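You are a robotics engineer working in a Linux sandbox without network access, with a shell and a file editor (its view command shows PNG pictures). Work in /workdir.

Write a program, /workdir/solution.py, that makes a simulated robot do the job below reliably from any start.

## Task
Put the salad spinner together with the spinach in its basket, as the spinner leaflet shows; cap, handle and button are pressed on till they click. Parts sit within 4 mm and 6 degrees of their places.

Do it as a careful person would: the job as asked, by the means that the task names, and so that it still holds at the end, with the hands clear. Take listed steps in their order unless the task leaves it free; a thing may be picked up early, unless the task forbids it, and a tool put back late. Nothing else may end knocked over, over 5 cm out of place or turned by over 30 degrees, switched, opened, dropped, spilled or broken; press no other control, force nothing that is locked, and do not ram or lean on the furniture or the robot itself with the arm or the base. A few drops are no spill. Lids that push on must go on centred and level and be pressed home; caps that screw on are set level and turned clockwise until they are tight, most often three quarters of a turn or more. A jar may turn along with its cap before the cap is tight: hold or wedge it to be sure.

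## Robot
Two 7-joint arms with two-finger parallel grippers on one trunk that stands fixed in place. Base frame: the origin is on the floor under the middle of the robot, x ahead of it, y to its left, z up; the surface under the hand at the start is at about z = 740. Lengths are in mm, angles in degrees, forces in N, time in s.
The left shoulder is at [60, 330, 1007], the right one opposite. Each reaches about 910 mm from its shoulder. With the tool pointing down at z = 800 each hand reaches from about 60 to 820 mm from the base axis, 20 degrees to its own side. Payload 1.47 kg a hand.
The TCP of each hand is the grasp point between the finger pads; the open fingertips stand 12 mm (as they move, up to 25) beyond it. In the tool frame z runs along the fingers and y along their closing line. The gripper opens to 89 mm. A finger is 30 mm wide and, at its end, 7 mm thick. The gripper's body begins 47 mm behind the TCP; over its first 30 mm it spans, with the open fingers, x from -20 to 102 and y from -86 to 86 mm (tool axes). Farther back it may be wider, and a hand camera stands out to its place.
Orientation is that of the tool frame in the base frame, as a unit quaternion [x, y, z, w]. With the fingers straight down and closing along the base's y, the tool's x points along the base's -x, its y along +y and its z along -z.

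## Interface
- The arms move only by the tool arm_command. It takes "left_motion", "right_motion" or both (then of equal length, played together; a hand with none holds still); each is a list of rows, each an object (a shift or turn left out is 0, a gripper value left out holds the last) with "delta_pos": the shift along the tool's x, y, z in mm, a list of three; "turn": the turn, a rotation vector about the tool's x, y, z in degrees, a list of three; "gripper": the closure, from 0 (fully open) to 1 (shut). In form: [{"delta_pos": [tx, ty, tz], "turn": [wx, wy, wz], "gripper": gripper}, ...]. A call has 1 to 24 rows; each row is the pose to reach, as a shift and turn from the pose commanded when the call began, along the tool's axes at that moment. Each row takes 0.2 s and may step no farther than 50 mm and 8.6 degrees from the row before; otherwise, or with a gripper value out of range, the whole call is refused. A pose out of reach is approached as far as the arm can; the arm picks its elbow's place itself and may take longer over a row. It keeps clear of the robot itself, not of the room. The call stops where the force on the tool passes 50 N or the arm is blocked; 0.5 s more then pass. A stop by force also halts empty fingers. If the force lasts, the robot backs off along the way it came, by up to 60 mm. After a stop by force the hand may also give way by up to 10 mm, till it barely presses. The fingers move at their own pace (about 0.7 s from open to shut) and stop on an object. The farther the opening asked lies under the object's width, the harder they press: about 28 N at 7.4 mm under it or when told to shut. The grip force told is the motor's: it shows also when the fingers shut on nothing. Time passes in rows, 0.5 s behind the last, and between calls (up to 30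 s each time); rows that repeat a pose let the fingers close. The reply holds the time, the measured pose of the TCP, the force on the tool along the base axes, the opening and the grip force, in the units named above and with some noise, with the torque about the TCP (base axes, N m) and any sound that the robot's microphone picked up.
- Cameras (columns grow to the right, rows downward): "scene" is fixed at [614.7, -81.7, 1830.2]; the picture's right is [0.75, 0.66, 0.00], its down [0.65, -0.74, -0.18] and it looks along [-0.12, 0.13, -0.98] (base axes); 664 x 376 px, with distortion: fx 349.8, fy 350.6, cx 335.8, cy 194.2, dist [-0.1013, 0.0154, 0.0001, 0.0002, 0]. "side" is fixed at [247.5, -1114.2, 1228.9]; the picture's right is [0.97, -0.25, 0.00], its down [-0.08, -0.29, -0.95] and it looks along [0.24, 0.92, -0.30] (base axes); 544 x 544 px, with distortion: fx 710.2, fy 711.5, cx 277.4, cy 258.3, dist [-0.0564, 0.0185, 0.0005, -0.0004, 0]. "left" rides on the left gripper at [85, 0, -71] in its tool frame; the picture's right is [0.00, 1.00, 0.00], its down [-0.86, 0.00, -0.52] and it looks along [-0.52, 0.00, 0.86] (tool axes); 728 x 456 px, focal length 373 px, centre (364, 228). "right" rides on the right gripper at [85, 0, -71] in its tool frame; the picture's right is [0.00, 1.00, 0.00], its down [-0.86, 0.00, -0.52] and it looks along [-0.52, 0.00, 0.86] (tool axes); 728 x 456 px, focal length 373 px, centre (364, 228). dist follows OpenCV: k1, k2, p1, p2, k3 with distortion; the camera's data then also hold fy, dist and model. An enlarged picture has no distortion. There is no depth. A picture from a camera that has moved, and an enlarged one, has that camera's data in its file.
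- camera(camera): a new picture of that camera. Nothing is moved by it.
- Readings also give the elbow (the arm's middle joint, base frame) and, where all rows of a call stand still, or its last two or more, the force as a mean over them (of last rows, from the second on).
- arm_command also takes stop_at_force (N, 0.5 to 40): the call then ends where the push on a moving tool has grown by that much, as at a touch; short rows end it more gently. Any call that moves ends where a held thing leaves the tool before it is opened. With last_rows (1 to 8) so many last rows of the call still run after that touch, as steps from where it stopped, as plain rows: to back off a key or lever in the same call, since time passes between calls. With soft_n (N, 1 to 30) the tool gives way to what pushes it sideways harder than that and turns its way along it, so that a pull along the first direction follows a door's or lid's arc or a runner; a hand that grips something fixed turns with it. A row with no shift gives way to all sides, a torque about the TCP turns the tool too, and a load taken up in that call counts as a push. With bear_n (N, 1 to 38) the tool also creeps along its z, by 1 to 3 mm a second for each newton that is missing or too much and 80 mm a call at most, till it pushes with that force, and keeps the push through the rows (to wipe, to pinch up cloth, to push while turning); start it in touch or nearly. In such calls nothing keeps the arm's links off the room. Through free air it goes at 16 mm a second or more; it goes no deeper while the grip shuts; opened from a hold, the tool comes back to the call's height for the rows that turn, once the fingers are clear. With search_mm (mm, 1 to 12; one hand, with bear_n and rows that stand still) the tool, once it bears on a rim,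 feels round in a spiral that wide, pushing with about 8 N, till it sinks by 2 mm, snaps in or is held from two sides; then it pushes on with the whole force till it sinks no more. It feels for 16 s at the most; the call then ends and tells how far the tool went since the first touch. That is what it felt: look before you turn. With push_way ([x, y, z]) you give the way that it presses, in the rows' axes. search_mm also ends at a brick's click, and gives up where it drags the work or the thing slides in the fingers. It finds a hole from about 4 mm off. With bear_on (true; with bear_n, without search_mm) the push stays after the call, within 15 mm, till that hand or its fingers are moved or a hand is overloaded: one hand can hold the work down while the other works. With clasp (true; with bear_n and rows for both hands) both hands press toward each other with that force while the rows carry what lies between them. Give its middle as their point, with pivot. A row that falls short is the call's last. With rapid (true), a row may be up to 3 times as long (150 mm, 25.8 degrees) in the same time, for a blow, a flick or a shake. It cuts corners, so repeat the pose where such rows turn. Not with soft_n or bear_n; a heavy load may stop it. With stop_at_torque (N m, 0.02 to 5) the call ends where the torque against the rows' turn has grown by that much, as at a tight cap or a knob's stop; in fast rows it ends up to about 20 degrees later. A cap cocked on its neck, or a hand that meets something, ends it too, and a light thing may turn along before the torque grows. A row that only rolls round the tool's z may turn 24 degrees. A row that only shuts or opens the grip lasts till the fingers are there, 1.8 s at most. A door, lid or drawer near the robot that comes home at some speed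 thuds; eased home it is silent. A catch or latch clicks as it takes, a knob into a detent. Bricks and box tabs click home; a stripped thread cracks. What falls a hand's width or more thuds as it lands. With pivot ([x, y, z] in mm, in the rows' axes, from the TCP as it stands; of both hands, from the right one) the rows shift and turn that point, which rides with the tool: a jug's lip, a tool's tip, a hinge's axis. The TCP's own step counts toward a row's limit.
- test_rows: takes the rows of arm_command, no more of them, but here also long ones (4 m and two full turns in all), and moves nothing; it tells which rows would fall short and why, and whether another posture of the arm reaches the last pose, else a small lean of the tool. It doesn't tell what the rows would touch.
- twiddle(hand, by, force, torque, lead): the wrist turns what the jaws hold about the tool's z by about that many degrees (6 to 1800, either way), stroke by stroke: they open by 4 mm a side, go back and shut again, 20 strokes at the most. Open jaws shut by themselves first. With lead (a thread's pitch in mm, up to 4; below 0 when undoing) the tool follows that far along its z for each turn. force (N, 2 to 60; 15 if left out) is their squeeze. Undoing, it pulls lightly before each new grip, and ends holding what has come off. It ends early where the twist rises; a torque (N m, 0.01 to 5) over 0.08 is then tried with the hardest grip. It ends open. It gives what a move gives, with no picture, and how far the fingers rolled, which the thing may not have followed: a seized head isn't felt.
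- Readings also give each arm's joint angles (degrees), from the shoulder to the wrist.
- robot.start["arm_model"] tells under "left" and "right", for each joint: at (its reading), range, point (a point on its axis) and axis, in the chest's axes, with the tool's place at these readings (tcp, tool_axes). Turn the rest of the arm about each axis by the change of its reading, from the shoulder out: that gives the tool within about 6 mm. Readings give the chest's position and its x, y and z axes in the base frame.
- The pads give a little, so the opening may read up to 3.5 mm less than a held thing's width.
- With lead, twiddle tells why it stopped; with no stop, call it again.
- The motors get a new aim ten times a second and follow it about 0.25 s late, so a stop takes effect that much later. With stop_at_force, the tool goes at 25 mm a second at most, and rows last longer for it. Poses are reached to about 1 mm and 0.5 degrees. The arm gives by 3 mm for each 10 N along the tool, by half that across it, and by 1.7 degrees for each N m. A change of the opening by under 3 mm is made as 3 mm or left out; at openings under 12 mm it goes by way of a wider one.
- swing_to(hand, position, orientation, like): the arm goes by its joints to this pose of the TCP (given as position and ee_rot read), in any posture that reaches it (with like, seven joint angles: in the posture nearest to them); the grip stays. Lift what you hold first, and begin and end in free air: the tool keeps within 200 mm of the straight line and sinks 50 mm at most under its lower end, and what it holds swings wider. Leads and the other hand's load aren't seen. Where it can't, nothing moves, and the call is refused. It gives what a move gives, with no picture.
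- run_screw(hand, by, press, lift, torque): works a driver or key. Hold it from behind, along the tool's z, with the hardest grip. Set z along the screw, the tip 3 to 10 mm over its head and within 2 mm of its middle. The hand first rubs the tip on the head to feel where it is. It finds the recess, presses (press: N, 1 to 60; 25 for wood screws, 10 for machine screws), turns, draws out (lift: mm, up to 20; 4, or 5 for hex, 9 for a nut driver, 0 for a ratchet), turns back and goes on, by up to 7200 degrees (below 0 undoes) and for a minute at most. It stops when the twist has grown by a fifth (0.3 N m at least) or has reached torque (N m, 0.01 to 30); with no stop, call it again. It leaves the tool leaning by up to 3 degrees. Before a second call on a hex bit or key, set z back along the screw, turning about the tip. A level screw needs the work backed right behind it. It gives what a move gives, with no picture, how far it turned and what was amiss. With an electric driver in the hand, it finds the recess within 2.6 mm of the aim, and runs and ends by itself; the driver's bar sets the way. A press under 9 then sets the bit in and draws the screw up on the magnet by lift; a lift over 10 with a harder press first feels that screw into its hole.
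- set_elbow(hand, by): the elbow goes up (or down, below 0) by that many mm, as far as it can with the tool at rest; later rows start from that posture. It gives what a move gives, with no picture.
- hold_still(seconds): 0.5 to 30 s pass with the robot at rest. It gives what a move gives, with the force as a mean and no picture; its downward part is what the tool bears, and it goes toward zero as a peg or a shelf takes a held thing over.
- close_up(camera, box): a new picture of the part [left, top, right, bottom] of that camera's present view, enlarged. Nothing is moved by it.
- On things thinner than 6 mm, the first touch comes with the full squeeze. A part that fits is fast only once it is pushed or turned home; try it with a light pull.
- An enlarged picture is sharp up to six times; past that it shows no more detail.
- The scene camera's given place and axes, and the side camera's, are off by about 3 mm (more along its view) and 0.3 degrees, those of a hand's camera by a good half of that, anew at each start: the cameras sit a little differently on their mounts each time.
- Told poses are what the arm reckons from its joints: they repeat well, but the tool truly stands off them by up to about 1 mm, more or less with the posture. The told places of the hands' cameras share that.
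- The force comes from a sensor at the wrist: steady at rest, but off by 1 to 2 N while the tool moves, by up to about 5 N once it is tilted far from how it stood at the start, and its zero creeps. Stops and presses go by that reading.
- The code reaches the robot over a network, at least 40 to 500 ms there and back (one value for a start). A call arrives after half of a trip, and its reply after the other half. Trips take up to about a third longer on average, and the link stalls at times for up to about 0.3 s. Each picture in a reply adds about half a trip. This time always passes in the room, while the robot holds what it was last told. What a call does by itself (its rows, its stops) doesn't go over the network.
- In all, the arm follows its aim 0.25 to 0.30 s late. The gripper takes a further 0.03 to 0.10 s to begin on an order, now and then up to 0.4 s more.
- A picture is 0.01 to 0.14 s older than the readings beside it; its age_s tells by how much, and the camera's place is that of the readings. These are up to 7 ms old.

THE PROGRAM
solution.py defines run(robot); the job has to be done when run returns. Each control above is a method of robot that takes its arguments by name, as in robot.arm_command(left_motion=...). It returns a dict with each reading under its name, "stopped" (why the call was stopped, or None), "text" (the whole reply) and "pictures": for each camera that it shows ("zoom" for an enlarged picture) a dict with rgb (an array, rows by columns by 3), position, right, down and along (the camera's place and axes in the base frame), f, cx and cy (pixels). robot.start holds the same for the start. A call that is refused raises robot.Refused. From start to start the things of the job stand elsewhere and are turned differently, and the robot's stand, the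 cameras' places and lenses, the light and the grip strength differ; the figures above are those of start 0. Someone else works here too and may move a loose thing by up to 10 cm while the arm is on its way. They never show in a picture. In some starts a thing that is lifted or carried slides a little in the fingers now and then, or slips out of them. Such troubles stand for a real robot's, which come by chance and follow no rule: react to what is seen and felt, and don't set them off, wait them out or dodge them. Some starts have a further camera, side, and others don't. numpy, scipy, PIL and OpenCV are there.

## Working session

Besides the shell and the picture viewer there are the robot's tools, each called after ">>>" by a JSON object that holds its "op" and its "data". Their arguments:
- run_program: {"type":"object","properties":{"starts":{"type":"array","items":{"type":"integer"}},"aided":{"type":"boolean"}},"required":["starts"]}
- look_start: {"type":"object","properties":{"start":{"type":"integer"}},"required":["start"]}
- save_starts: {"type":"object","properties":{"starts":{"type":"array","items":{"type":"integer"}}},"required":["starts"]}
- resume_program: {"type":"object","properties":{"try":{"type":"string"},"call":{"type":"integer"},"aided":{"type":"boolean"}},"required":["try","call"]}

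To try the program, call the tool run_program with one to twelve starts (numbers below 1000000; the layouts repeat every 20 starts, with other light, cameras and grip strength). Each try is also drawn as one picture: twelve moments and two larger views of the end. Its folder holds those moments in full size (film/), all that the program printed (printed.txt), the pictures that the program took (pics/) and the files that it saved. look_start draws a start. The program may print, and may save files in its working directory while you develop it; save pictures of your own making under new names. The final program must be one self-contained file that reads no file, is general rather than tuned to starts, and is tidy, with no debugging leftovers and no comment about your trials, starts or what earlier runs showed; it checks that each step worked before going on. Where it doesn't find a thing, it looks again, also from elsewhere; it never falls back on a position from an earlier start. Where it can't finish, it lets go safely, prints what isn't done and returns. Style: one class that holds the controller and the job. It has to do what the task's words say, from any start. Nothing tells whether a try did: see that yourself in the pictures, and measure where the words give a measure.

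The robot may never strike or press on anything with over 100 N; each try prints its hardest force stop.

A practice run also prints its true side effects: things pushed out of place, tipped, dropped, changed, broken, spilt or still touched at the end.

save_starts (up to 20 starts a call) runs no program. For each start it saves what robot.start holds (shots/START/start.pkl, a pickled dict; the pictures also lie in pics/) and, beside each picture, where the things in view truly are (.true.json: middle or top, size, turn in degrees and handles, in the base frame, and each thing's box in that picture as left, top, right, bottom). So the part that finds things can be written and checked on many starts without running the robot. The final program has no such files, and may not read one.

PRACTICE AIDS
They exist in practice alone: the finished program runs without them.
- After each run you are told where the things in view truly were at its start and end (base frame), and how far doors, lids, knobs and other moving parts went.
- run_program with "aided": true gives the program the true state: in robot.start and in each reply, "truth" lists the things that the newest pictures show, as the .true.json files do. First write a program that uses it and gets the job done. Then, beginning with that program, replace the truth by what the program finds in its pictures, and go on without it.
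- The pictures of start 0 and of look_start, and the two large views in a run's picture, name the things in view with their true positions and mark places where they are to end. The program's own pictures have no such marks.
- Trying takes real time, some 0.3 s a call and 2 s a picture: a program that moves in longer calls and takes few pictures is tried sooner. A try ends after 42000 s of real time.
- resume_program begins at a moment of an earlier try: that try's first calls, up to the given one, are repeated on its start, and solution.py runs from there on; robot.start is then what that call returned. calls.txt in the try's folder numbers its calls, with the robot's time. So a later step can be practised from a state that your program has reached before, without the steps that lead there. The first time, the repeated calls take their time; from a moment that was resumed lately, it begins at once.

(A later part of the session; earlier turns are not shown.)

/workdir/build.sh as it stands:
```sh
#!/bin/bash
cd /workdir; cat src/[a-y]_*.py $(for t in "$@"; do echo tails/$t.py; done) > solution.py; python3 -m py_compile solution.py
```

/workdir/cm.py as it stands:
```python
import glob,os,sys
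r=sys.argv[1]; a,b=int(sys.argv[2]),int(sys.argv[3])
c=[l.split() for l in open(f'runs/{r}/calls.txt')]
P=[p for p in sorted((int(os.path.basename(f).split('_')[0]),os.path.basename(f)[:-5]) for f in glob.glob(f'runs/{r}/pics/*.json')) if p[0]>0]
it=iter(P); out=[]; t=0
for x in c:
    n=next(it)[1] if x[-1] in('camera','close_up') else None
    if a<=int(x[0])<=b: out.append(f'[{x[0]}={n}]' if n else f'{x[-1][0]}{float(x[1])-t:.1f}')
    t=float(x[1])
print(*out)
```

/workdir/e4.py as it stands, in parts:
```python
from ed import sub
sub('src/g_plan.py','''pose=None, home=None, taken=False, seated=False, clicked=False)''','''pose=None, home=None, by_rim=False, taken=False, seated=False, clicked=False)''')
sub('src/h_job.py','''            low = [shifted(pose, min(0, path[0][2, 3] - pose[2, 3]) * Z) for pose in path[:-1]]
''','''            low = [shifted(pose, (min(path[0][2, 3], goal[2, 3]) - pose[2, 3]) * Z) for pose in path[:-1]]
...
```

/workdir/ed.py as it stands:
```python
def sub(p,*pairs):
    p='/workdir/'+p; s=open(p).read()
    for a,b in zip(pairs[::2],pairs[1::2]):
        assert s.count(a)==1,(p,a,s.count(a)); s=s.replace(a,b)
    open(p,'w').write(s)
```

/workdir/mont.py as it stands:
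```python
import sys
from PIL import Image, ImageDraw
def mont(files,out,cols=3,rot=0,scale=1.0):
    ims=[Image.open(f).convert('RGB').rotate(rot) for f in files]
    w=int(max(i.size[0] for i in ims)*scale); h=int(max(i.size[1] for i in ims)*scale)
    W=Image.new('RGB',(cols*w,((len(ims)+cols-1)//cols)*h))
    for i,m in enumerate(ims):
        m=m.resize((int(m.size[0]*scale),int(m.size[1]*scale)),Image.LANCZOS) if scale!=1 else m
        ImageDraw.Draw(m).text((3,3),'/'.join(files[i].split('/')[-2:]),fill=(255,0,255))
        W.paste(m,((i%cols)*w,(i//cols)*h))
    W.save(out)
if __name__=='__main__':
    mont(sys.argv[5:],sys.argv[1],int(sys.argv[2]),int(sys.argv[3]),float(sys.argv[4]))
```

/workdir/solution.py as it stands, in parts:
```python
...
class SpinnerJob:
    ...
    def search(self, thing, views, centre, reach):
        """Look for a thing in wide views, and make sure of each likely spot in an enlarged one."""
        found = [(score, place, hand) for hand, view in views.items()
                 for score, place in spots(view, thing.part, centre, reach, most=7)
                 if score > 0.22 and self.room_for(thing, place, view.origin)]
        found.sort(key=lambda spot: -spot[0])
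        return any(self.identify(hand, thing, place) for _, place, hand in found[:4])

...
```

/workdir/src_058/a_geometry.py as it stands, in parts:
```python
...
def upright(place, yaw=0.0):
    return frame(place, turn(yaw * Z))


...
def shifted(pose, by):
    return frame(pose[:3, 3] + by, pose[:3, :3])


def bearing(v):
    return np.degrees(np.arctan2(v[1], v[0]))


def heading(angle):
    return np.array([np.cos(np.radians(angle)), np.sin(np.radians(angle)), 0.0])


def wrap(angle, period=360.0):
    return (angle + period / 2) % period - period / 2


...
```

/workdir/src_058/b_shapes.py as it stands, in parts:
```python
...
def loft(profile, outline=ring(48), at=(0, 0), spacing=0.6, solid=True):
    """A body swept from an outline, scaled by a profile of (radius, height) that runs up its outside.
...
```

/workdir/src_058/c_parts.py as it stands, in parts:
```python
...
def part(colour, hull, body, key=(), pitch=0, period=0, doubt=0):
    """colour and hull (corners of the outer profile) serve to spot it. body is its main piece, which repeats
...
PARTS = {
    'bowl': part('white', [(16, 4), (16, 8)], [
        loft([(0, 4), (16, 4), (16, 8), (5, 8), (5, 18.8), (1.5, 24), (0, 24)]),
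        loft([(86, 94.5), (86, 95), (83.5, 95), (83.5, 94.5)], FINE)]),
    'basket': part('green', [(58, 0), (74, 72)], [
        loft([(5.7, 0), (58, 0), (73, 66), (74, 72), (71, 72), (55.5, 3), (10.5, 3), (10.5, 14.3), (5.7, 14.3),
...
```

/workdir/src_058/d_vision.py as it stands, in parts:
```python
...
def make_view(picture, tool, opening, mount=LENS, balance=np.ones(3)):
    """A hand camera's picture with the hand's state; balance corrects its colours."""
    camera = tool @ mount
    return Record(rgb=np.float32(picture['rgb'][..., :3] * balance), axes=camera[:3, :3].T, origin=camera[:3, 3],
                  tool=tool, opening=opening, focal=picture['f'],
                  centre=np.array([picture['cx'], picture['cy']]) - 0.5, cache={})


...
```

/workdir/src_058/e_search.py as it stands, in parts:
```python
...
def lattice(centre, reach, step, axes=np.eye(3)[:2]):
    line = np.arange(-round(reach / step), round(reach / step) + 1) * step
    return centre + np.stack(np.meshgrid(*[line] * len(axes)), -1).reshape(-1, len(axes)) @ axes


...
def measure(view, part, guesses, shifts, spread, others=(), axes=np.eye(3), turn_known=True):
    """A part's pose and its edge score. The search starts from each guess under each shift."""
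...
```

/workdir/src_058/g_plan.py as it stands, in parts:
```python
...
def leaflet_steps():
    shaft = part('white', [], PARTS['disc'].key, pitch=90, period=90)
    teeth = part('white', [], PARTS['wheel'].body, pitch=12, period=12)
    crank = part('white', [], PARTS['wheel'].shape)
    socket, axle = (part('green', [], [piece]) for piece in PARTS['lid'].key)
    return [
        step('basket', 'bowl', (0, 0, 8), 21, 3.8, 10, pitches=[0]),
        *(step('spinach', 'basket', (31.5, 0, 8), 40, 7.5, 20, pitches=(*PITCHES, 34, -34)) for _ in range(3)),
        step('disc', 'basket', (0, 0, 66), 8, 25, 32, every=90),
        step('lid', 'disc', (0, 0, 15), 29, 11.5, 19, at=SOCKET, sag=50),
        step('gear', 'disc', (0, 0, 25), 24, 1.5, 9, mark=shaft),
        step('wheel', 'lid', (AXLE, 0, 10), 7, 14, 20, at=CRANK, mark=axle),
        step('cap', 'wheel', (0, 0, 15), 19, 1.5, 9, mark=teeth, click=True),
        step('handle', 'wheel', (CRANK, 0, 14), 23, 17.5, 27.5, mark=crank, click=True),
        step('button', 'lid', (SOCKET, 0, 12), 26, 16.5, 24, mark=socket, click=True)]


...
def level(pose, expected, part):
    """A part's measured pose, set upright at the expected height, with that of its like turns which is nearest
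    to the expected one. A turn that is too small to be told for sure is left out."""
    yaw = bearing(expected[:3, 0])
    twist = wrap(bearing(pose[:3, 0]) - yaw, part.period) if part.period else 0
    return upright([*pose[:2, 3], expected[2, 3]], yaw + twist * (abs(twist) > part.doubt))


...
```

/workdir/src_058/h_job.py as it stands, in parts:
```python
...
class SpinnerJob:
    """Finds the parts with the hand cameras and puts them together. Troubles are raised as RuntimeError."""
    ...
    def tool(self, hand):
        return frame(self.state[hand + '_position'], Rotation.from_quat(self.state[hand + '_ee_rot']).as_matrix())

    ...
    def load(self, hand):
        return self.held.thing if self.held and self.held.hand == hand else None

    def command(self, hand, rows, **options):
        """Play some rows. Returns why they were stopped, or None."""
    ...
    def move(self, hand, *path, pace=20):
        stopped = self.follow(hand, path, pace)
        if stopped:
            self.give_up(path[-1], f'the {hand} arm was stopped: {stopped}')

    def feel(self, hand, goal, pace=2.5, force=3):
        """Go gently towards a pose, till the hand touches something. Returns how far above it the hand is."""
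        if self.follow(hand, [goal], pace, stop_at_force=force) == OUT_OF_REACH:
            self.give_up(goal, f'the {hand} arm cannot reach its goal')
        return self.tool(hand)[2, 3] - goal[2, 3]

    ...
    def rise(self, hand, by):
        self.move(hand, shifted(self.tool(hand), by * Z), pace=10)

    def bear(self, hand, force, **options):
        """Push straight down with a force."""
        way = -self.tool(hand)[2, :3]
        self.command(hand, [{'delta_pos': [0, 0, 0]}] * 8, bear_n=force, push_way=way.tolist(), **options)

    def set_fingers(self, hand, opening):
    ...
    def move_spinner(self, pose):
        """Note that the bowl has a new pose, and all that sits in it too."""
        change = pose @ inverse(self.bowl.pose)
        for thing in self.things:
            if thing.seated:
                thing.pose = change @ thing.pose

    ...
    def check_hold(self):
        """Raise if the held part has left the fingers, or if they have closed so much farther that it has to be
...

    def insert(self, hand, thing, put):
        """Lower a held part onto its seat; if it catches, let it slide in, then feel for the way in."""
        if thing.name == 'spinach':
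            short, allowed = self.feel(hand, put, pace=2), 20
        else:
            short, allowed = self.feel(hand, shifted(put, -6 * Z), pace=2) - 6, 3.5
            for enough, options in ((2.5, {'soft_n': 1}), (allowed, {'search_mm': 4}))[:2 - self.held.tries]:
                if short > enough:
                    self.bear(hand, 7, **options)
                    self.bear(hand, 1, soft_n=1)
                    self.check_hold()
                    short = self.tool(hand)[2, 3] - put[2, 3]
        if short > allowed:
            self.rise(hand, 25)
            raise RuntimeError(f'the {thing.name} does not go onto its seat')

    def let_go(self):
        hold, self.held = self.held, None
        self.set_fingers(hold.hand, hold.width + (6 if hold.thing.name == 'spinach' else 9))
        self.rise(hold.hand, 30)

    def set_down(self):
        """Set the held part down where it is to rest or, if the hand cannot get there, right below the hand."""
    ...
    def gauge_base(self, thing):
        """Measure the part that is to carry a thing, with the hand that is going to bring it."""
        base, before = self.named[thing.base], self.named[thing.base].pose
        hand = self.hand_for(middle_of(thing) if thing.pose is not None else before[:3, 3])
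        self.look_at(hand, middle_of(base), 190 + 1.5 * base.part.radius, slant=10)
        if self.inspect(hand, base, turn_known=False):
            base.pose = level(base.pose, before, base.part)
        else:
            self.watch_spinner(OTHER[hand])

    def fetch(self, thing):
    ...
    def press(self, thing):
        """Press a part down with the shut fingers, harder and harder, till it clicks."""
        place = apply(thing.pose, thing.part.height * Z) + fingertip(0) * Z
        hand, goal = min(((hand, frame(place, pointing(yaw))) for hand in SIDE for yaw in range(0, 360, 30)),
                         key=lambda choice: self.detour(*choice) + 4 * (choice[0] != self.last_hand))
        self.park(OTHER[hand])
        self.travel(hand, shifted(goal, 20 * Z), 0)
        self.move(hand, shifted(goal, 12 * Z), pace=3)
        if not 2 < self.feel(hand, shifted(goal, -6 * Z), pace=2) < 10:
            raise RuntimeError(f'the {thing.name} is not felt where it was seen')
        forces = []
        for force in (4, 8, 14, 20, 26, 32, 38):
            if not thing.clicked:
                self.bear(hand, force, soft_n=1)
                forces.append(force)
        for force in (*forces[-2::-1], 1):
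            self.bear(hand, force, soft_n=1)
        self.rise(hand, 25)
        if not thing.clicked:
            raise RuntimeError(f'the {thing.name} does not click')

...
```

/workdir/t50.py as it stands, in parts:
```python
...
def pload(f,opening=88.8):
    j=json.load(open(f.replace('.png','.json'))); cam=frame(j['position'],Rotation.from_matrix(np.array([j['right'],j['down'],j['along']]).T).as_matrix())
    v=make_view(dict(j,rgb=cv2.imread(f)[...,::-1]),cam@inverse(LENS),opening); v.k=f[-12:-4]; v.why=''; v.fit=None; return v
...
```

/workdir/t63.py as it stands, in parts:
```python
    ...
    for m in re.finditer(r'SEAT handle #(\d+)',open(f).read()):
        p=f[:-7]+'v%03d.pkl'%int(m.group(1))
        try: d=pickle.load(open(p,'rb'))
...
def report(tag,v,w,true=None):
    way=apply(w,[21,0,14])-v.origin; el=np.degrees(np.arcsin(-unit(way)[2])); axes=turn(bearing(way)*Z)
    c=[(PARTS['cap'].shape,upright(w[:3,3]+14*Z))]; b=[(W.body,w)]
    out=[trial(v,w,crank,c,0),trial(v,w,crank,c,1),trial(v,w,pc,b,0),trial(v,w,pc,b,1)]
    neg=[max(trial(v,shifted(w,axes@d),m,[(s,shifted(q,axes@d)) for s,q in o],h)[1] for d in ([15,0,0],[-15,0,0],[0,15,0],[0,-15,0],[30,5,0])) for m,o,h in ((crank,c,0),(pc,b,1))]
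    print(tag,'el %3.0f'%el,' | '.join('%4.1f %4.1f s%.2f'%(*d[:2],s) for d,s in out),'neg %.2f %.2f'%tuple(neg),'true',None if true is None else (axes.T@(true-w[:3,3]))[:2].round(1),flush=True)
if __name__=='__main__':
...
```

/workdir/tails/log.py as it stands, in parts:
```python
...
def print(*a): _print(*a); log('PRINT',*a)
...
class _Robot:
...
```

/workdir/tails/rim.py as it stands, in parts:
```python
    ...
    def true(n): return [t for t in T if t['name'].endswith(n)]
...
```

```bash
cd /workdir; md5sum solution.py; python3 cm.py 059_start758 150 275
```

```text
64f1ceeb19729fc3fedbe0c73c68e2e9  solution.py
a1.1 a1.1 a1.2 a1.1 a3.7 [155=187_zoom] [156=188_zoom] a1.2 a1.4 a4.5 a1.1 a1.6 a1.3 a1.7 a1.6 [165=198_zoom] a4.7 a2.8 [168=201_zoom] a3.3 [170=204_right] [171=205_zoom] a4.0 a1.3 a3.6 [175=209_zoom] a1.4 a3.6 a1.4 a1.0 a1.3 a1.0 a3.3 a1.2 [184=219_zoom] [185=220_zoom] a1.2 a1.1 a4.5 a1.2 a1.5 a1.8 a1.4 [193=229_zoom] a3.8 [195=231_right] [196=232_zoom] a2.7 a1.4 a4.8 [200=237_zoom] a1.4 a2.8 a1.1 a1.1 a1.2 a1.0 a5.8 [208=245_zoom] [209=246_zoom] [210=247_zoom] a2.8 a1.2 a3.0 a2.3 a2.4 a1.4 a1.4 [218=256_zoom] [219=257_zoom] [220=258_zoom] a2.1 a1.2 a2.8 a2.4 a2.4 a15.2 a2.3 a1.2 a1.6 a1.0 a1.3 a1.5 [233=273_zoom] a2.2 [235=275_zoom] a3.0 [237=277_right] [238=278_zoom] a4.0 a1.6 a4.4 [242=283_zoom] a1.6 a2.7 a1.2 a1.0 a1.1 a1.0 a3.2 [250=291_zoom] [251=292_zoom] a2.2 a1.2 a4.6 a1.2 a1.6 a1.6 a1.5 [259=301_zoom] a1.7 [261=303_zoom] a3.4 [263=305_right] [264=306_zoom] a3.0 a1.6 a4.7 [268=310_zoom] a1.4 a2.8 a1.2 a1.0 a1.1 a1.0 a4.6
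```

```bash
cd /workdir && P=runs/059_start758/pics; python3 mont.py v.png 4 0 0.5 $P/229_zoom.png $P/237_zoom.png $P/245_zoom.png $P/246_zoom.png $P/256_zoom.png $P/257_zoom.png $P/273_zoom.png $P/275_zoom.png; cat > t65.py <<'EOF'
from t50 import *
P='runs/059_start758/pics/%d_zoom.png'; L=PARTS['lid']
for n in (229,275):
    v=pload(P%n); p,s=measure(v,L,[upright([609,-67,829],-90)],lattice(np.zeros(3),7,1),[2,2,1.5,.5,.5,5],turn_known=False); print(n,p[:3,3],bearing(p[:3,0]),s)
shaft=leaflet_steps()[6].mark
for n in (246,257):
    v=pload(P%n,24); p,s=measure(v,shaft,[upright([609.5,-67,814],-90)],lattice(np.zeros(3),6,.75),[2,2,.4,0,0,5],[(L.shape,upright([609,-67,829],-90))],turn_known=False); print(n,p[:3,3],bearing(p[:3,0]),s,v.origin)
EOF
python3 t65.py
```

```text
229 [608.77 -63.63 829.2 ] -90.4889183199599 0.7804549821643854
275 [611.15 -62.58 829.23] -81.76590049714441 0.763260714813618
246 [612.35 -63.7  814.03] -90.83990454855972 0.4747681877119001 [616.9 -90.4 997.4]
257 [612.3  -63.87 814.03] -90.37410801673965 0.4821355912745555 [617.3 -91.5 993.8]
```

View /workdir/v.png

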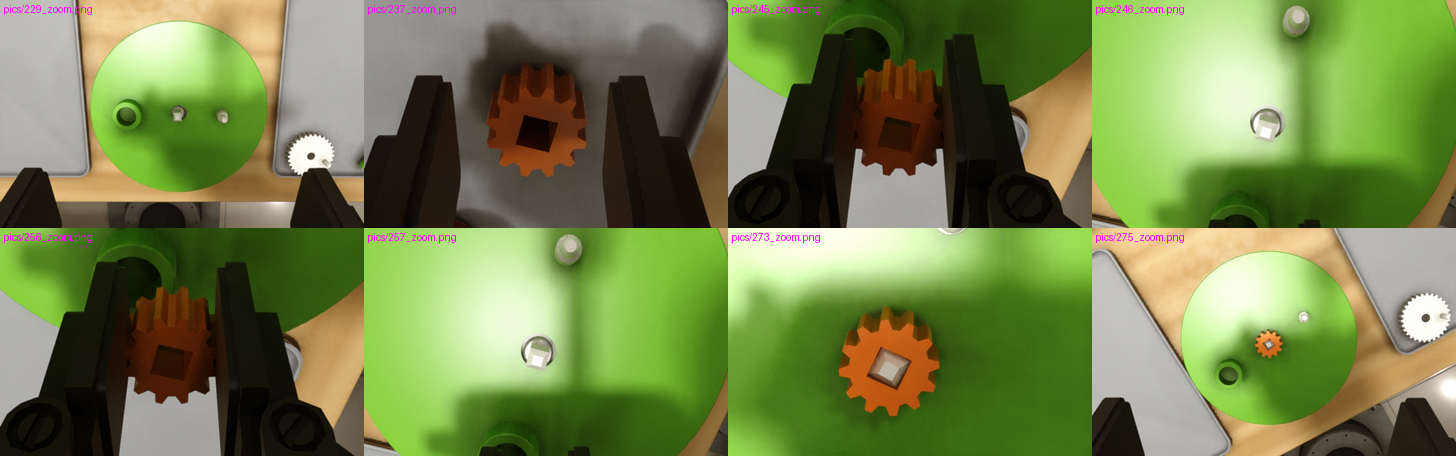

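```bash
cd /workdir; cat > t66.py <<'EOF'
from t50 import *
import re
L=PARTS['lid']; D=PARTS['disc']
shaft=leaflet_steps()[6].mark
boss=loft([(7,20),(7,22),(6,23),(0,23)])
m2=part('white',[],[*D.key,boss],pitch=90,period=90)
def trial(v,w,mark,others):
    p,s=measure(v,mark,[w],lattice(np.zeros(3),6,.75),[2,2,.4,0,0,5],others,turn_known=False)
    return p,s
def report(tag,v,w,others,true):
    out=[trial(v,w,m,others) for m in (shaft,m2)]
    neg=[max(trial(v,shifted(w,np.array(d)),m,[(s,shifted(q,np.array(d))) for s,q in others])[1] for d in ([20,0,0],[-20,0,0],[0,20,0],[0,-20,0],[0,-42,0],[0,50,0])) for m in (shaft,m2)]
    print(tag,' | '.join('%4.1f %4.1f y%3.0f s%.2f'%(*(p[:2,3]-true[:2]),wrap(bearing(p[:3,0]),90),s) for p,s in out),'neg %.2f %.2f'%tuple(neg),'prior',(w[:2,3]-true[:2]).round(1),flush=True)
for n in (246,257):
    report('758 %d  '%n,pload('runs/059_start758/pics/%d_zoom.png'%n,24),upright([610.5,-64,814],-90),[(L.shape,upright([610.5,-64,829],-90))],np.array([612.3,-63.8]))
for f in sorted(glob.glob('runs/03[6-9]*/log.txt')+glob.glob('runs/04*/log.txt')):
    for m in re.finditer(r'SEAT gear #(\d+)',open(f).read()):
        try: d=pickle.load(open(f[:-7]+'v%03d.pkl'%int(m.group(1)),'rb'))
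        except Exception: continue
        v=make_view(dict(d,rgb=cv2.imdecode(d['rgb'],1)),d['tool'],d['opening'],**d['lens'])
        w=[q for n,q,s in d['poses'] if n=='disc'][0]; T=[t['centre'] for t in d['truth'] if 'disc' in t['name']]
        others=[(PARTS[n].shape,q) for n,q,s in d['poses'] if n in('bowl','basket','lid','gear')]
        report(f[5:17].replace('_start',' '),v,w,others,np.array(T[0]) if T else w[:3,3])
EOF
timeout 500 python3 t66.py; echo; for r in 040 041 043 049 050 052 058 059; do cat runs/${r}_*/printed.txt; done | grep "does not go" | sort | uniq -c; grep -h "put/insert/bear" runs/03[6-9]*/log.txt runs/04*/log.txt | grep -c "bear_n=7"; grep -h "search_mm" runs/03[6-9]*/log.txt runs/04*/log.txt | wc -l
```

```text
758 246    0.0  0.1 y -1 s0.47 |  0.0  0.0 y -1 s0.67 neg 0.27 0.40 prior [-1.8 -0.2]
758 257    0.0 -0.1 y -0 s0.48 | -0.0 -0.2 y -0 s0.67 neg 0.26 0.37 prior [-1.8 -0.2]
036 200 -0.4 -1.0 y  0 s0.57 | -0.4 -0.8 y  1 s0.63 neg 0.27 0.22 prior [0.2 1.3]
036 202 -0.1  0.3 y  2 s0.46 |  0.0  0.3 y  2 s0.54 neg 0.35 0.31 prior [ 2.9 -0.8]
036 204 -0.3  0.1 y  1 s0.32 | -0.5  0.2 y  0 s0.48 neg 0.19 0.14 prior [-3.8  0.8]
036 206  5.7 -211.7 y 41 s0.31 |  9.5 -208.8 y-19 s0.20 neg 0.15 0.09 prior [   7.6 -210.7]
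036 214  0.7 -1.9 y  0 s0.47 |  0.8 -1.9 y -0 s0.55 neg 0.30 0.29 prior [-0.5 -2.7]
036 216  0.2  0.0 y  1 s0.62 |  0.2  0.1 y  1 s0.70 neg 0.23 0.22 prior [-1.2  4.4]
037 202  0.5 -0.6 y  1 s0.48 |  0.5 -0.6 y  0 s0.62 neg 0.30 0.25 prior [ 1.5 -1. ]
037 206  0.2 -0.6 y  2 s0.54 |  0.1 -0.6 y  2 s0.63 neg 0.33 0.29 prior [-0.5 -1.4]
037 214  0.2 -0.9 y  2 s0.49 |  0.2 -0.8 y  2 s0.59 neg 0.32 0.31 prior [-0.5 -1.4]
038 225 -0.3  0.8 y -1 s0.69 | -0.3  0.7 y -1 s0.69 neg 0.26 0.51 prior [ 2.3 -2.1]
038 228 -0.5 -0.3 y -0 s0.66 | -0.6 -0.2 y -1 s0.71 neg 0.23 0.39 prior [-0.4  1.1]
038 229 -0.3 -0.3 y -1 s0.61 | -0.2 -0.3 y -1 s0.68 neg 0.28 0.35 prior [ 2.1 -2.3]
038 230  0.8 -0.0 y -2 s0.64 |  0.9 -0.0 y -1 s0.70 neg 0.21 0.21 prior [4.4 1.1]
038 232  0.3 -2.0 y  0 s0.55 |  0.3 -2.0 y  0 s0.67 neg 0.27 0.24 prior [ 1.3 -4.2]
039 233  0.8 -0.4 y -1 s0.69 |  0.8 -0.4 y -1 s0.71 neg 0.35 0.53 prior [ 1.7 -0.2]
039 235  0.2 -0.3 y  1 s0.55 |  0.3 -0.3 y  1 s0.60 neg 0.38 0.30 prior [-0.6 -3.4]
039 237 -0.1 -0.6 y  0 s0.61 | -0.2 -0.6 y -0 s0.68 neg 0.29 0.25 prior [-1.5 -0.9]
039 239  0.7 -0.8 y -2 s0.50 |  0.7 -0.8 y -2 s0.63 neg 0.23 0.23 prior [ 1.5 -0.7]
039 241 -0.4 -0.0 y -1 s0.55 | -0.5 -0.0 y -1 s0.64 neg 0.25 0.36 prior [-3.  -1.1]
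039 243  0.4 -0.8 y  0 s0.63 |  0.4 -0.9 y  0 s0.70 neg 0.36 0.31 prior [ 1.6 -3.5]
042 403 -0.2  0.8 y  1 s0.48 | -0.0  0.9 y  1 s0.58 neg 0.38 0.33 prior [ 3.5 -0.7]
042 410 -0.2 -1.1 y  1 s0.59 | -0.2 -1.0 y  1 s0.59 neg 0.33 0.26 prior [1.2 2.1]
042 417  0.2 -0.1 y  1 s0.58 |  0.2 -0.2 y  1 s0.65 neg 0.20 0.21 prior [-0.2 -1.5]

      1 Trying again: the basket does not go onto its seat.
      1 Trying again: the button does not go onto its seat.
      1 Trying again: the disc does not go onto its seat.
      1 Trying again: the gear does not go onto its seat.
      2 Trying again: the handle does not go onto its seat.
      2 Trying again: the wheel does not go onto its seat.
7
0
```

```bash
cd /workdir && python3 - <<'EOF'
from ed import sub
s=open('src/h_job.py').read()
old=s[s.index('    def insert(self'):s.index('    def let_go(self')]
sub('src/h_job.py',old,
'''    def insert(self, hand, thing, put):
        """Lower a held part onto its seat; at the last try with this hold, also a little to each side of it.
        The part is lifted between the places, so that it does not drag or twist what it touches."""
        for aside in [0 * X, *(2 * heading(angle) for angle in range(0, 360, 60) if not self.held.tries)]:
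            if aside.any():
                self.move(hand, shifted(put, aside + (self.tool(hand) - put)[2, 3] * Z), pace=3)
            if self.lower(hand, thing, shifted(put, aside)):
                return
            self.rise(hand, 25)
        raise RuntimeError(f'the {thing.name} does not go onto its seat')

    def lower(self, hand, thing, put):
        """Lower a held part, and let it slide in if it catches. Returns whether it has come down far enough."""
        if thing.name == 'spinach':
            return self.feel(hand, put, pace=2) <= 20
        if self.feel(hand, shifted(put, -6 * Z), pace=2) > 8.5:
            self.bear(hand, 7)
            self.bear(hand, 1)
            self.check_hold()
        return (self.tool(hand) - put)[2, 3] <= 3.5

''',
'''    def bear(self, hand, force, **options):
        """Push straight down with a force."""
        way = -self.tool(hand)[2, :3]
        self.command(hand, [{'delta_pos': [0, 0, 0]}] * 8, bear_n=force, push_way=way.tolist(), **options)
''',
'''    def bear(self, hand, force):
        """Push straight down with a force, giving way sideways."""
        way = -self.tool(hand)[2, :3]
        self.command(hand, [{'delta_pos': [0, 0, 0]}] * 8, bear_n=force, push_way=way.tolist(), soft_n=1)
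''',
'''                self.bear(hand, force, soft_n=1)
                forces.append''','''                self.bear(hand, force)
                forces.append''',
'''            self.bear(hand, force, soft_n=1)
        self.rise''','''            self.bear(hand, force)
        self.rise''',
'''            base.pose = level(base.pose, before, base.part)
        else:''',
'''            pose = level(base.pose, before, base.part)
            self.move_spinner(shifted(self.bowl.pose, (pose - before)[:3, 3]))
            base.pose = pose
        else:''')
sub('src/g_plan.py',
'''    shaft = part('white', [], PARTS['disc'].key, pitch=90, period=90)
''',
'''    boss = loft([(7, 20), (7, 22), (6, 23), (0, 23)])
    shaft = part('white', [], [*PARTS['disc'].key, boss], pitch=90, period=90)
''')
EOF
grep -n "self.bear(" src/h_job.py; sed -n '/def gauge_base/,/def fetch/p' src/h_job.py
```

```text
640:            self.bear(hand, 7)
641:            self.bear(hand, 1)
763:                self.bear(hand, force)
766:            self.bear(hand, force)
    def gauge_base(self, thing):
        """Measure the part that is to carry a thing, with the hand that is going to bring it."""
        base, before = self.named[thing.base], self.named[thing.base].pose
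        hand = self.hand_for(middle_of(thing) if thing.pose is not None else before[:3, 3])
        self.look_at(hand, middle_of(base), 190 + 1.5 * base.part.radius, slant=10)
        if self.inspect(hand, base, turn_known=False):
            pose = level(base.pose, before, base.part)
            self.move_spinner(shifted(self.bowl.pose, (pose - before)[:3, 3]))
            base.pose = pose
        else:
            self.watch_spinner(OTHER[hand])

    def fetch(self, thing):
```

```bash
cd /workdir && cat > tails/bias.py <<'EOF'

# ---- development: aim beside every seat, to practise the way in
_insert=SpinnerJob.insert; _B={}; _rng=np.random.default_rng(3)
def insert(self,hand,thing,put):
    b=_B.setdefault(thing.name,(4.5 if thing.part.radius>35 else 2.8)*heading(_rng.uniform(0,360)))
    log('DROP bias',thing.name,b,'tries',self.held.tries)
    self.move(hand,shifted(self.tool(hand),b),pace=3)
    return _insert(self,hand,thing,shifted(put,b))
SpinnerJob.insert=insert
def run(robot):
    global _rng
    _rng=np.random.default_rng(int(robot.start['pictures']['scene']['rgb'].sum()))
    _D.job=j=SpinnerJob(_Robot(robot))
    _a=j.assemble; j.assemble=lambda t: None if t.name=='spinach' else _a(t)
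    try: j.run()
    except Exception: print(traceback.format_exc()[-900:])
EOF
./build.sh log bias
```

```text
(no output)
```

>>> {"op": "run_program", "data": {"starts": [758,707,745], "aided": true}}

```text
start 758: the program ran to its end; ended at 556 s after 312 calls; force stops 0; side effects: none; picture: runs/060_start758/film.png
truly, at the start (base frame, mm): spinner bowl middle [609.0, -67.0, 788.0], turned 6.0 degrees; spinner basket middle [714.0, 148.0, 780.0], turned -90.0 degrees; bunch of fresh spinach middle [822.0, 353.0, 760.0], turned -165.0 degrees; bunch of fresh spinach middle [756.0, 292.0, 764.0], turned -69.0 degrees; bunch of fresh spinach middle [553.0, 110.0, 764.0], turned 30.0 degrees; drive disc middle [580.0, 252.0, 765.0], turned -90.0 degrees; spinner lid middle [701.0, -298.0, 760.0], turned -90.0 degrees; small gear middle [753.0, -440.0, 752.0], turned -90.0 degrees; crank wheel middle [528.0, -243.0, 757.0], turned -112.0 degrees; axle cap middle [639.0, -459.0, 751.0], turned -17.0 degrees; crank handle middle [522.0, -330.0, 755.0], turned 145.0 degrees; brake button middle [701.0, -426.0, 759.0], turned 50.0 degrees; grey tray middle [648.0, -340.0, 745.0], turned -90.0 degrees; grey tray middle [648.0, 200.0, 745.0], turned -90.0 degrees
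truly, at the end (base frame, mm): spinner bowl middle [605.0, -67.0, 788.0], turned 6.0 degrees; spinner basket middle [606.0, -68.0, 784.0], turned -90.0 degrees; bunch of fresh spinach middle [822.0, 353.0, 760.0], turned -165.0 degrees; bunch of fresh spinach middle [756.0, 292.0, 764.0], turned -69.0 degrees; bunch of fresh spinach middle [553.0, 110.0, 764.0], turned 30.0 degrees; drive disc middle [605.0, -66.0, 835.0], turned -90.0 degrees; spinner lid middle [604.0, -67.0, 846.0], turned -92.0 degrees; small gear middle [604.0, -67.0, 847.0], turned 180.0 degrees; crank wheel middle [602.0, -109.0, 853.0], turned -91.0 degrees; axle cap middle [602.0, -110.0, 861.0], turned 13.0 degrees; crank handle middle [601.0, -130.0, 871.0], turned 93.0 degrees; brake button middle [605.0, -17.0, 855.0], turned 45.0 degrees; grey tray middle [648.0, 200.0, 745.0], turned -90.0 degrees; grey tray middle [648.0, -340.0, 745.0], turned -90.0 degrees
The salad spinner is together.

start 707: the program ran to its end; ended at 546 s after 311 calls; force stops 0; side effects: none; picture: runs/060_start707/film.png
truly, at the start (base frame, mm): spinner bowl middle [407.0, -25.0, 788.0], turned 169.0 degrees; spinner basket middle [502.0, 197.0, 780.0], turned -88.0 degrees; bunch of fresh spinach middle [540.0, 345.0, 764.0], turned -88.0 degrees; bunch of fresh spinach middle [472.0, 323.0, 764.0], turned -28.0 degrees; bunch of fresh spinach middle [357.0, 169.0, 764.0], turned 81.0 degrees; drive disc middle [365.0, 297.0, 765.0], turned -88.0 degrees; spinner lid middle [501.0, -248.0, 760.0], turned -90.0 degrees; small gear middle [541.0, -389.0, 752.0], turned -168.0 degrees; crank wheel middle [338.0, -215.0, 757.0], turned -143.0 degrees; axle cap middle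 [501.0, -411.0, 751.0], turned 165.0 degrees; crank handle middle [321.0, -267.0, 755.0], turned 101.0 degrees; brake button middle [358.0, -416.0, 759.0], turned 49.0 degrees; grey tray middle [435.0, 247.0, 745.0], turned -88.0 degrees; grey tray middle [448.0, -290.0, 745.0], turned -90.0 degrees; spinner leaflet middle [742.0, 12.0, 873.0], turned -92.0 degrees
truly, at the end (base frame, mm): spinner bowl middle [404.0, -24.0, 788.0], turned 170.0 degrees; spinner basket middle [404.0, -23.0, 784.0], turned -88.0 degrees; bunch of fresh spinach middle [540.0, 345.0, 764.0], turned -88.0 degrees; bunch of fresh spinach middle [472.0, 323.0, 764.0], turned -28.0 degrees; bunch of fresh spinach middle [357.0, 169.0, 764.0], turned 81.0 degrees; drive disc middle [404.0, -23.0, 835.0], turned -90.0 degrees; spinner lid middle [403.0, -24.0, 846.0], turned -92.0 degrees; small gear middle [404.0, -23.0, 847.0], turned -179.0 degrees; crank wheel middle [401.0, -66.0, 853.0], turned -97.0 degrees; axle cap middle [402.0, -67.0, 861.0], turned -165.0 degrees; crank handle middle [399.0, -86.0, 871.0], turned -26.0 degrees; brake button middle [405.0, 26.0, 855.0], turned 45.0 degrees; grey tray middle [435.0, 247.0, 745.0], turned -88.0 degrees; grey tray middle [448.0, -290.0, 745.0], turned -90.0 degrees
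The salad spinner is together.

start 745: the program ran to its end; ended at 709 s after 428 calls; force stops 0; side effects: none; picture: runs/060_start745/film.png
truly, at the start (base frame, mm): spinner bowl middle [643.0, 36.0, 788.0], turned -94.0 degrees; spinner basket middle [708.0, 248.0, 780.0], turned -91.0 degrees; bunch of fresh spinach middle [776.0, 363.0, 764.0], turned -133.0 degrees; bunch of fresh spinach middle [684.0, 375.0, 764.0], turned -31.0 degrees; bunch of fresh spinach middle [526.0, 204.0, 764.0], turned -87.0 degrees; drive disc middle [576.0, 353.0, 765.0], turned -91.0 degrees; spinner lid middle [701.0, -198.0, 760.0], turned -90.0 degrees; small gear middle [706.0, -322.0, 752.0], turned -80.0 degrees; crank wheel middle [528.0, -136.0, 757.0], turned 105.0 degrees; axle cap middle [576.0, -307.0, 751.0], turned -48.0 degrees; crank handle middle [536.0, -295.0, 755.0], turned 78.0 degrees; brake button middle [626.0, -317.0, 759.0], turned 115.0 degrees; grey tray middle [643.0, 300.0, 745.0], turned -91.0 degrees
truly, at the end (base frame, mm): spinner bowl middle [641.0, 37.0, 788.0], turned -95.0 degrees; spinner basket middle [642.0, 38.0, 784.0], turned -88.0 degrees; bunch of fresh spinach middle [776.0, 363.0, 764.0], turned -133.0 degrees; bunch of fresh spinach middle [684.0, 375.0, 764.0], turned -31.0 degrees; bunch of fresh spinach middle [526.0, 204.0, 764.0], turned -87.0 degrees; drive disc middle [641.0, 36.0, 835.0], turned -91.0 degrees; spinner lid middle [640.0, 38.0, 846.0], turned -92.0 degrees; small gear middle [641.0, 37.0, 847.0], turned -91.0 degrees; crank wheel middle [639.0, -5.0, 853.0], turned -87.0 degrees; axle cap middle [639.0, -5.0, 861.0], turned 43.0 degrees; crank handle middle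 [640.0, -25.0, 871.0], turned 159.0 degrees; brake button middle [643.0, 88.0, 855.0], turned 142.0 degrees; grey tray middle [643.0, 300.0, 745.0], turned -91.0 degrees; grey tray middle [649.0, -240.0, 745.0], turned -90.0 degrees; spinner leaflet middle [949.0, -26.0, 873.0], turned -89.0 degrees
Trying again: the basket has slipped out of the fingers.
Trying again: the disc is no longer where it was.
Trying again: the wheel does not go onto its seat.
Trying again: the cap does not go onto its seat.
Trying again: the button does not go onto its seat.
The salad spinner is together.
```

```bash
cd /workdir && ./build.sh; for s in 758 707 745; do echo == $s; grep -E "^DROP bias|insert/(lower|bear|feel)|lower/|^DONE|SEAT gear" runs/060_start$s/log.txt | python3 -c "
import sys,re
out=''
for l in sys.stdin:
    if l.startswith('DROP'): out+='\n'+l[10:].strip()+': '
    elif l.startswith('DONE'): out+=' DONE'
    elif 'SEAT' in l: pass
    else:
        m=re.search(r'\[\s*\S+\s+\S+\s+(\S+)\s*\] yaw',l)
        if 'bear_n=1' in l: out+='>'+m.group(1).rstrip(']')+' '
        elif 'feel' in l: out+=' '+m.group(1).rstrip(']')
print(out)"; done; grep -E "MEASURE inspect gauge_base (wheel|lid)|^DONE True (wheel|cap|handle)" runs/060_start707/log.txt | cut -c1-130
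```

```text
== 758

basket [-4.3 -1.3  0. ] tries 1:  787.3>776.4  DONE
disc [ 1.2 -4.3  0. ] tries 1:  864.4 DONE
lid [-1.4  4.3  0. ] tries 1:  865.5 DONE
gear [-1.6  2.3  0. ] tries 1:  867.8 DONE
wheel [-2.5 -1.2  0. ] tries 1:  877.7 DONE
cap [-1.4  2.4  0. ] tries 1:  885.8>880.3  DONE
handle [0.8 2.7 0. ] tries 1:  900.2>887.6  DONE
button [-2.5 -1.3  0. ] tries 1:  894.7>880.6  DONE
== 707

basket [-4.5 -0.3  0. ] tries 1:  787.8>776.7  DONE
disc [3.1 3.3 0. ] tries 1:  864.2 DONE
lid [ 1.8 -4.1  0. ] tries 1:  868.1 DONE
gear [-0.3  2.8  0. ] tries 1:  865.8 DONE
wheel [1.7 2.2 0. ] tries 1:  894.>881.2  DONE
cap [-2.5  1.3  0. ] tries 1:  894.1>887.3  DONE
handle [-1.7  2.2  0. ] tries 1:  902.2>889.4  DONE
button [-2.8  0.1  0. ] tries 1:  893.>881.3  DONE
== 745

basket [ 1.7 -4.2  0. ] tries 1:  786.9>777.1  DONE
disc [2.8 3.5 0. ] tries 1:  868.4>866.8  DONE
lid [-3.2  3.1  0. ] tries 1:  868.5 DONE
gear [ 1.1 -2.6  0. ] tries 1:  865.3 DONE
wheel [-2.  2.  0.] tries 1:  893.1>891.8 
wheel [-2.  2.  0.] tries 0:  893.4>892.2  893.3>892.8  897.1>892.9  900.7>893.6  893.3>892.7  893.1>892.5  877.8 DONE
cap [-0.3  2.8  0. ] tries 1:  887.7>887.7 
cap [-0.3  2.8  0. ] tries 0:  887.8>888.2  887.5>887.8  887.7>887.8  887.9>888.4  887.7>887.7  886.6>879.6  DONE
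handle [1.8 2.2 0. ] tries 1:  900.>887.9  DONE
button [-2.7  0.6  0. ] tries 1:  898.3>899.8 
button [-2.7  0.6  0. ] tries 0:  898.2>898.6  883.8 DONE
  MEASURE inspect gauge_base lid #45 score 0.83 z 829.8 err [0.5 0.6 0.3] yaw 0.8 lean 0.1/0 true [405.0, -23.0, 846.0]
DONE True wheel z 839.0 err [ 0.3 -0.2 -0.5] yaw -0.1 lean 0.0/0 true [403.0, -66.0, 853.0]
  MEASURE inspect gauge_base wheel #52 score 0.79 z 838.1 err [-0.3  0.3 -1.4] yaw -0.1 lean 0.2/0 true [403.0, -66.0, 853.0]
DONE True cap z 854.0 err [ 0.6  1.2 -0.5] yaw 0.0 lean 0.0/0 true [400.0, -66.0, 862.0]
  MEASURE inspect gauge_base wheel #59 score 0.71 z 838.4 err [-0.   0.2 -1.1] yaw 0.2 lean 0.1/0 true [401.0, -66.0, 853.0]
DONE True handle z 853.0 err [ 0.1  0.3 -1. ] yaw 0.0 lean 0.0/0 true [398.0, -85.0, 872.0]
  MEASURE inspect gauge_base lid #66 score 0.83 z 829.8 err [0.4 0.6 0.3] yaw 0.6 lean 0.1/0 true [403.0, -23.0, 846.0]
```

```bash
cd /workdir && ./build.sh && md5sum solution.py && python3 -m py_compile solution.py && awk 'length>120' solution.py | wc -l && grep -c "search_mm\|development\|truth" solution.py; rm -rf src_061 && cp -r src src_061
```

```text
1f3805fbfd4bf3bba0ba62e8fca60e53  solution.py
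0
0
```

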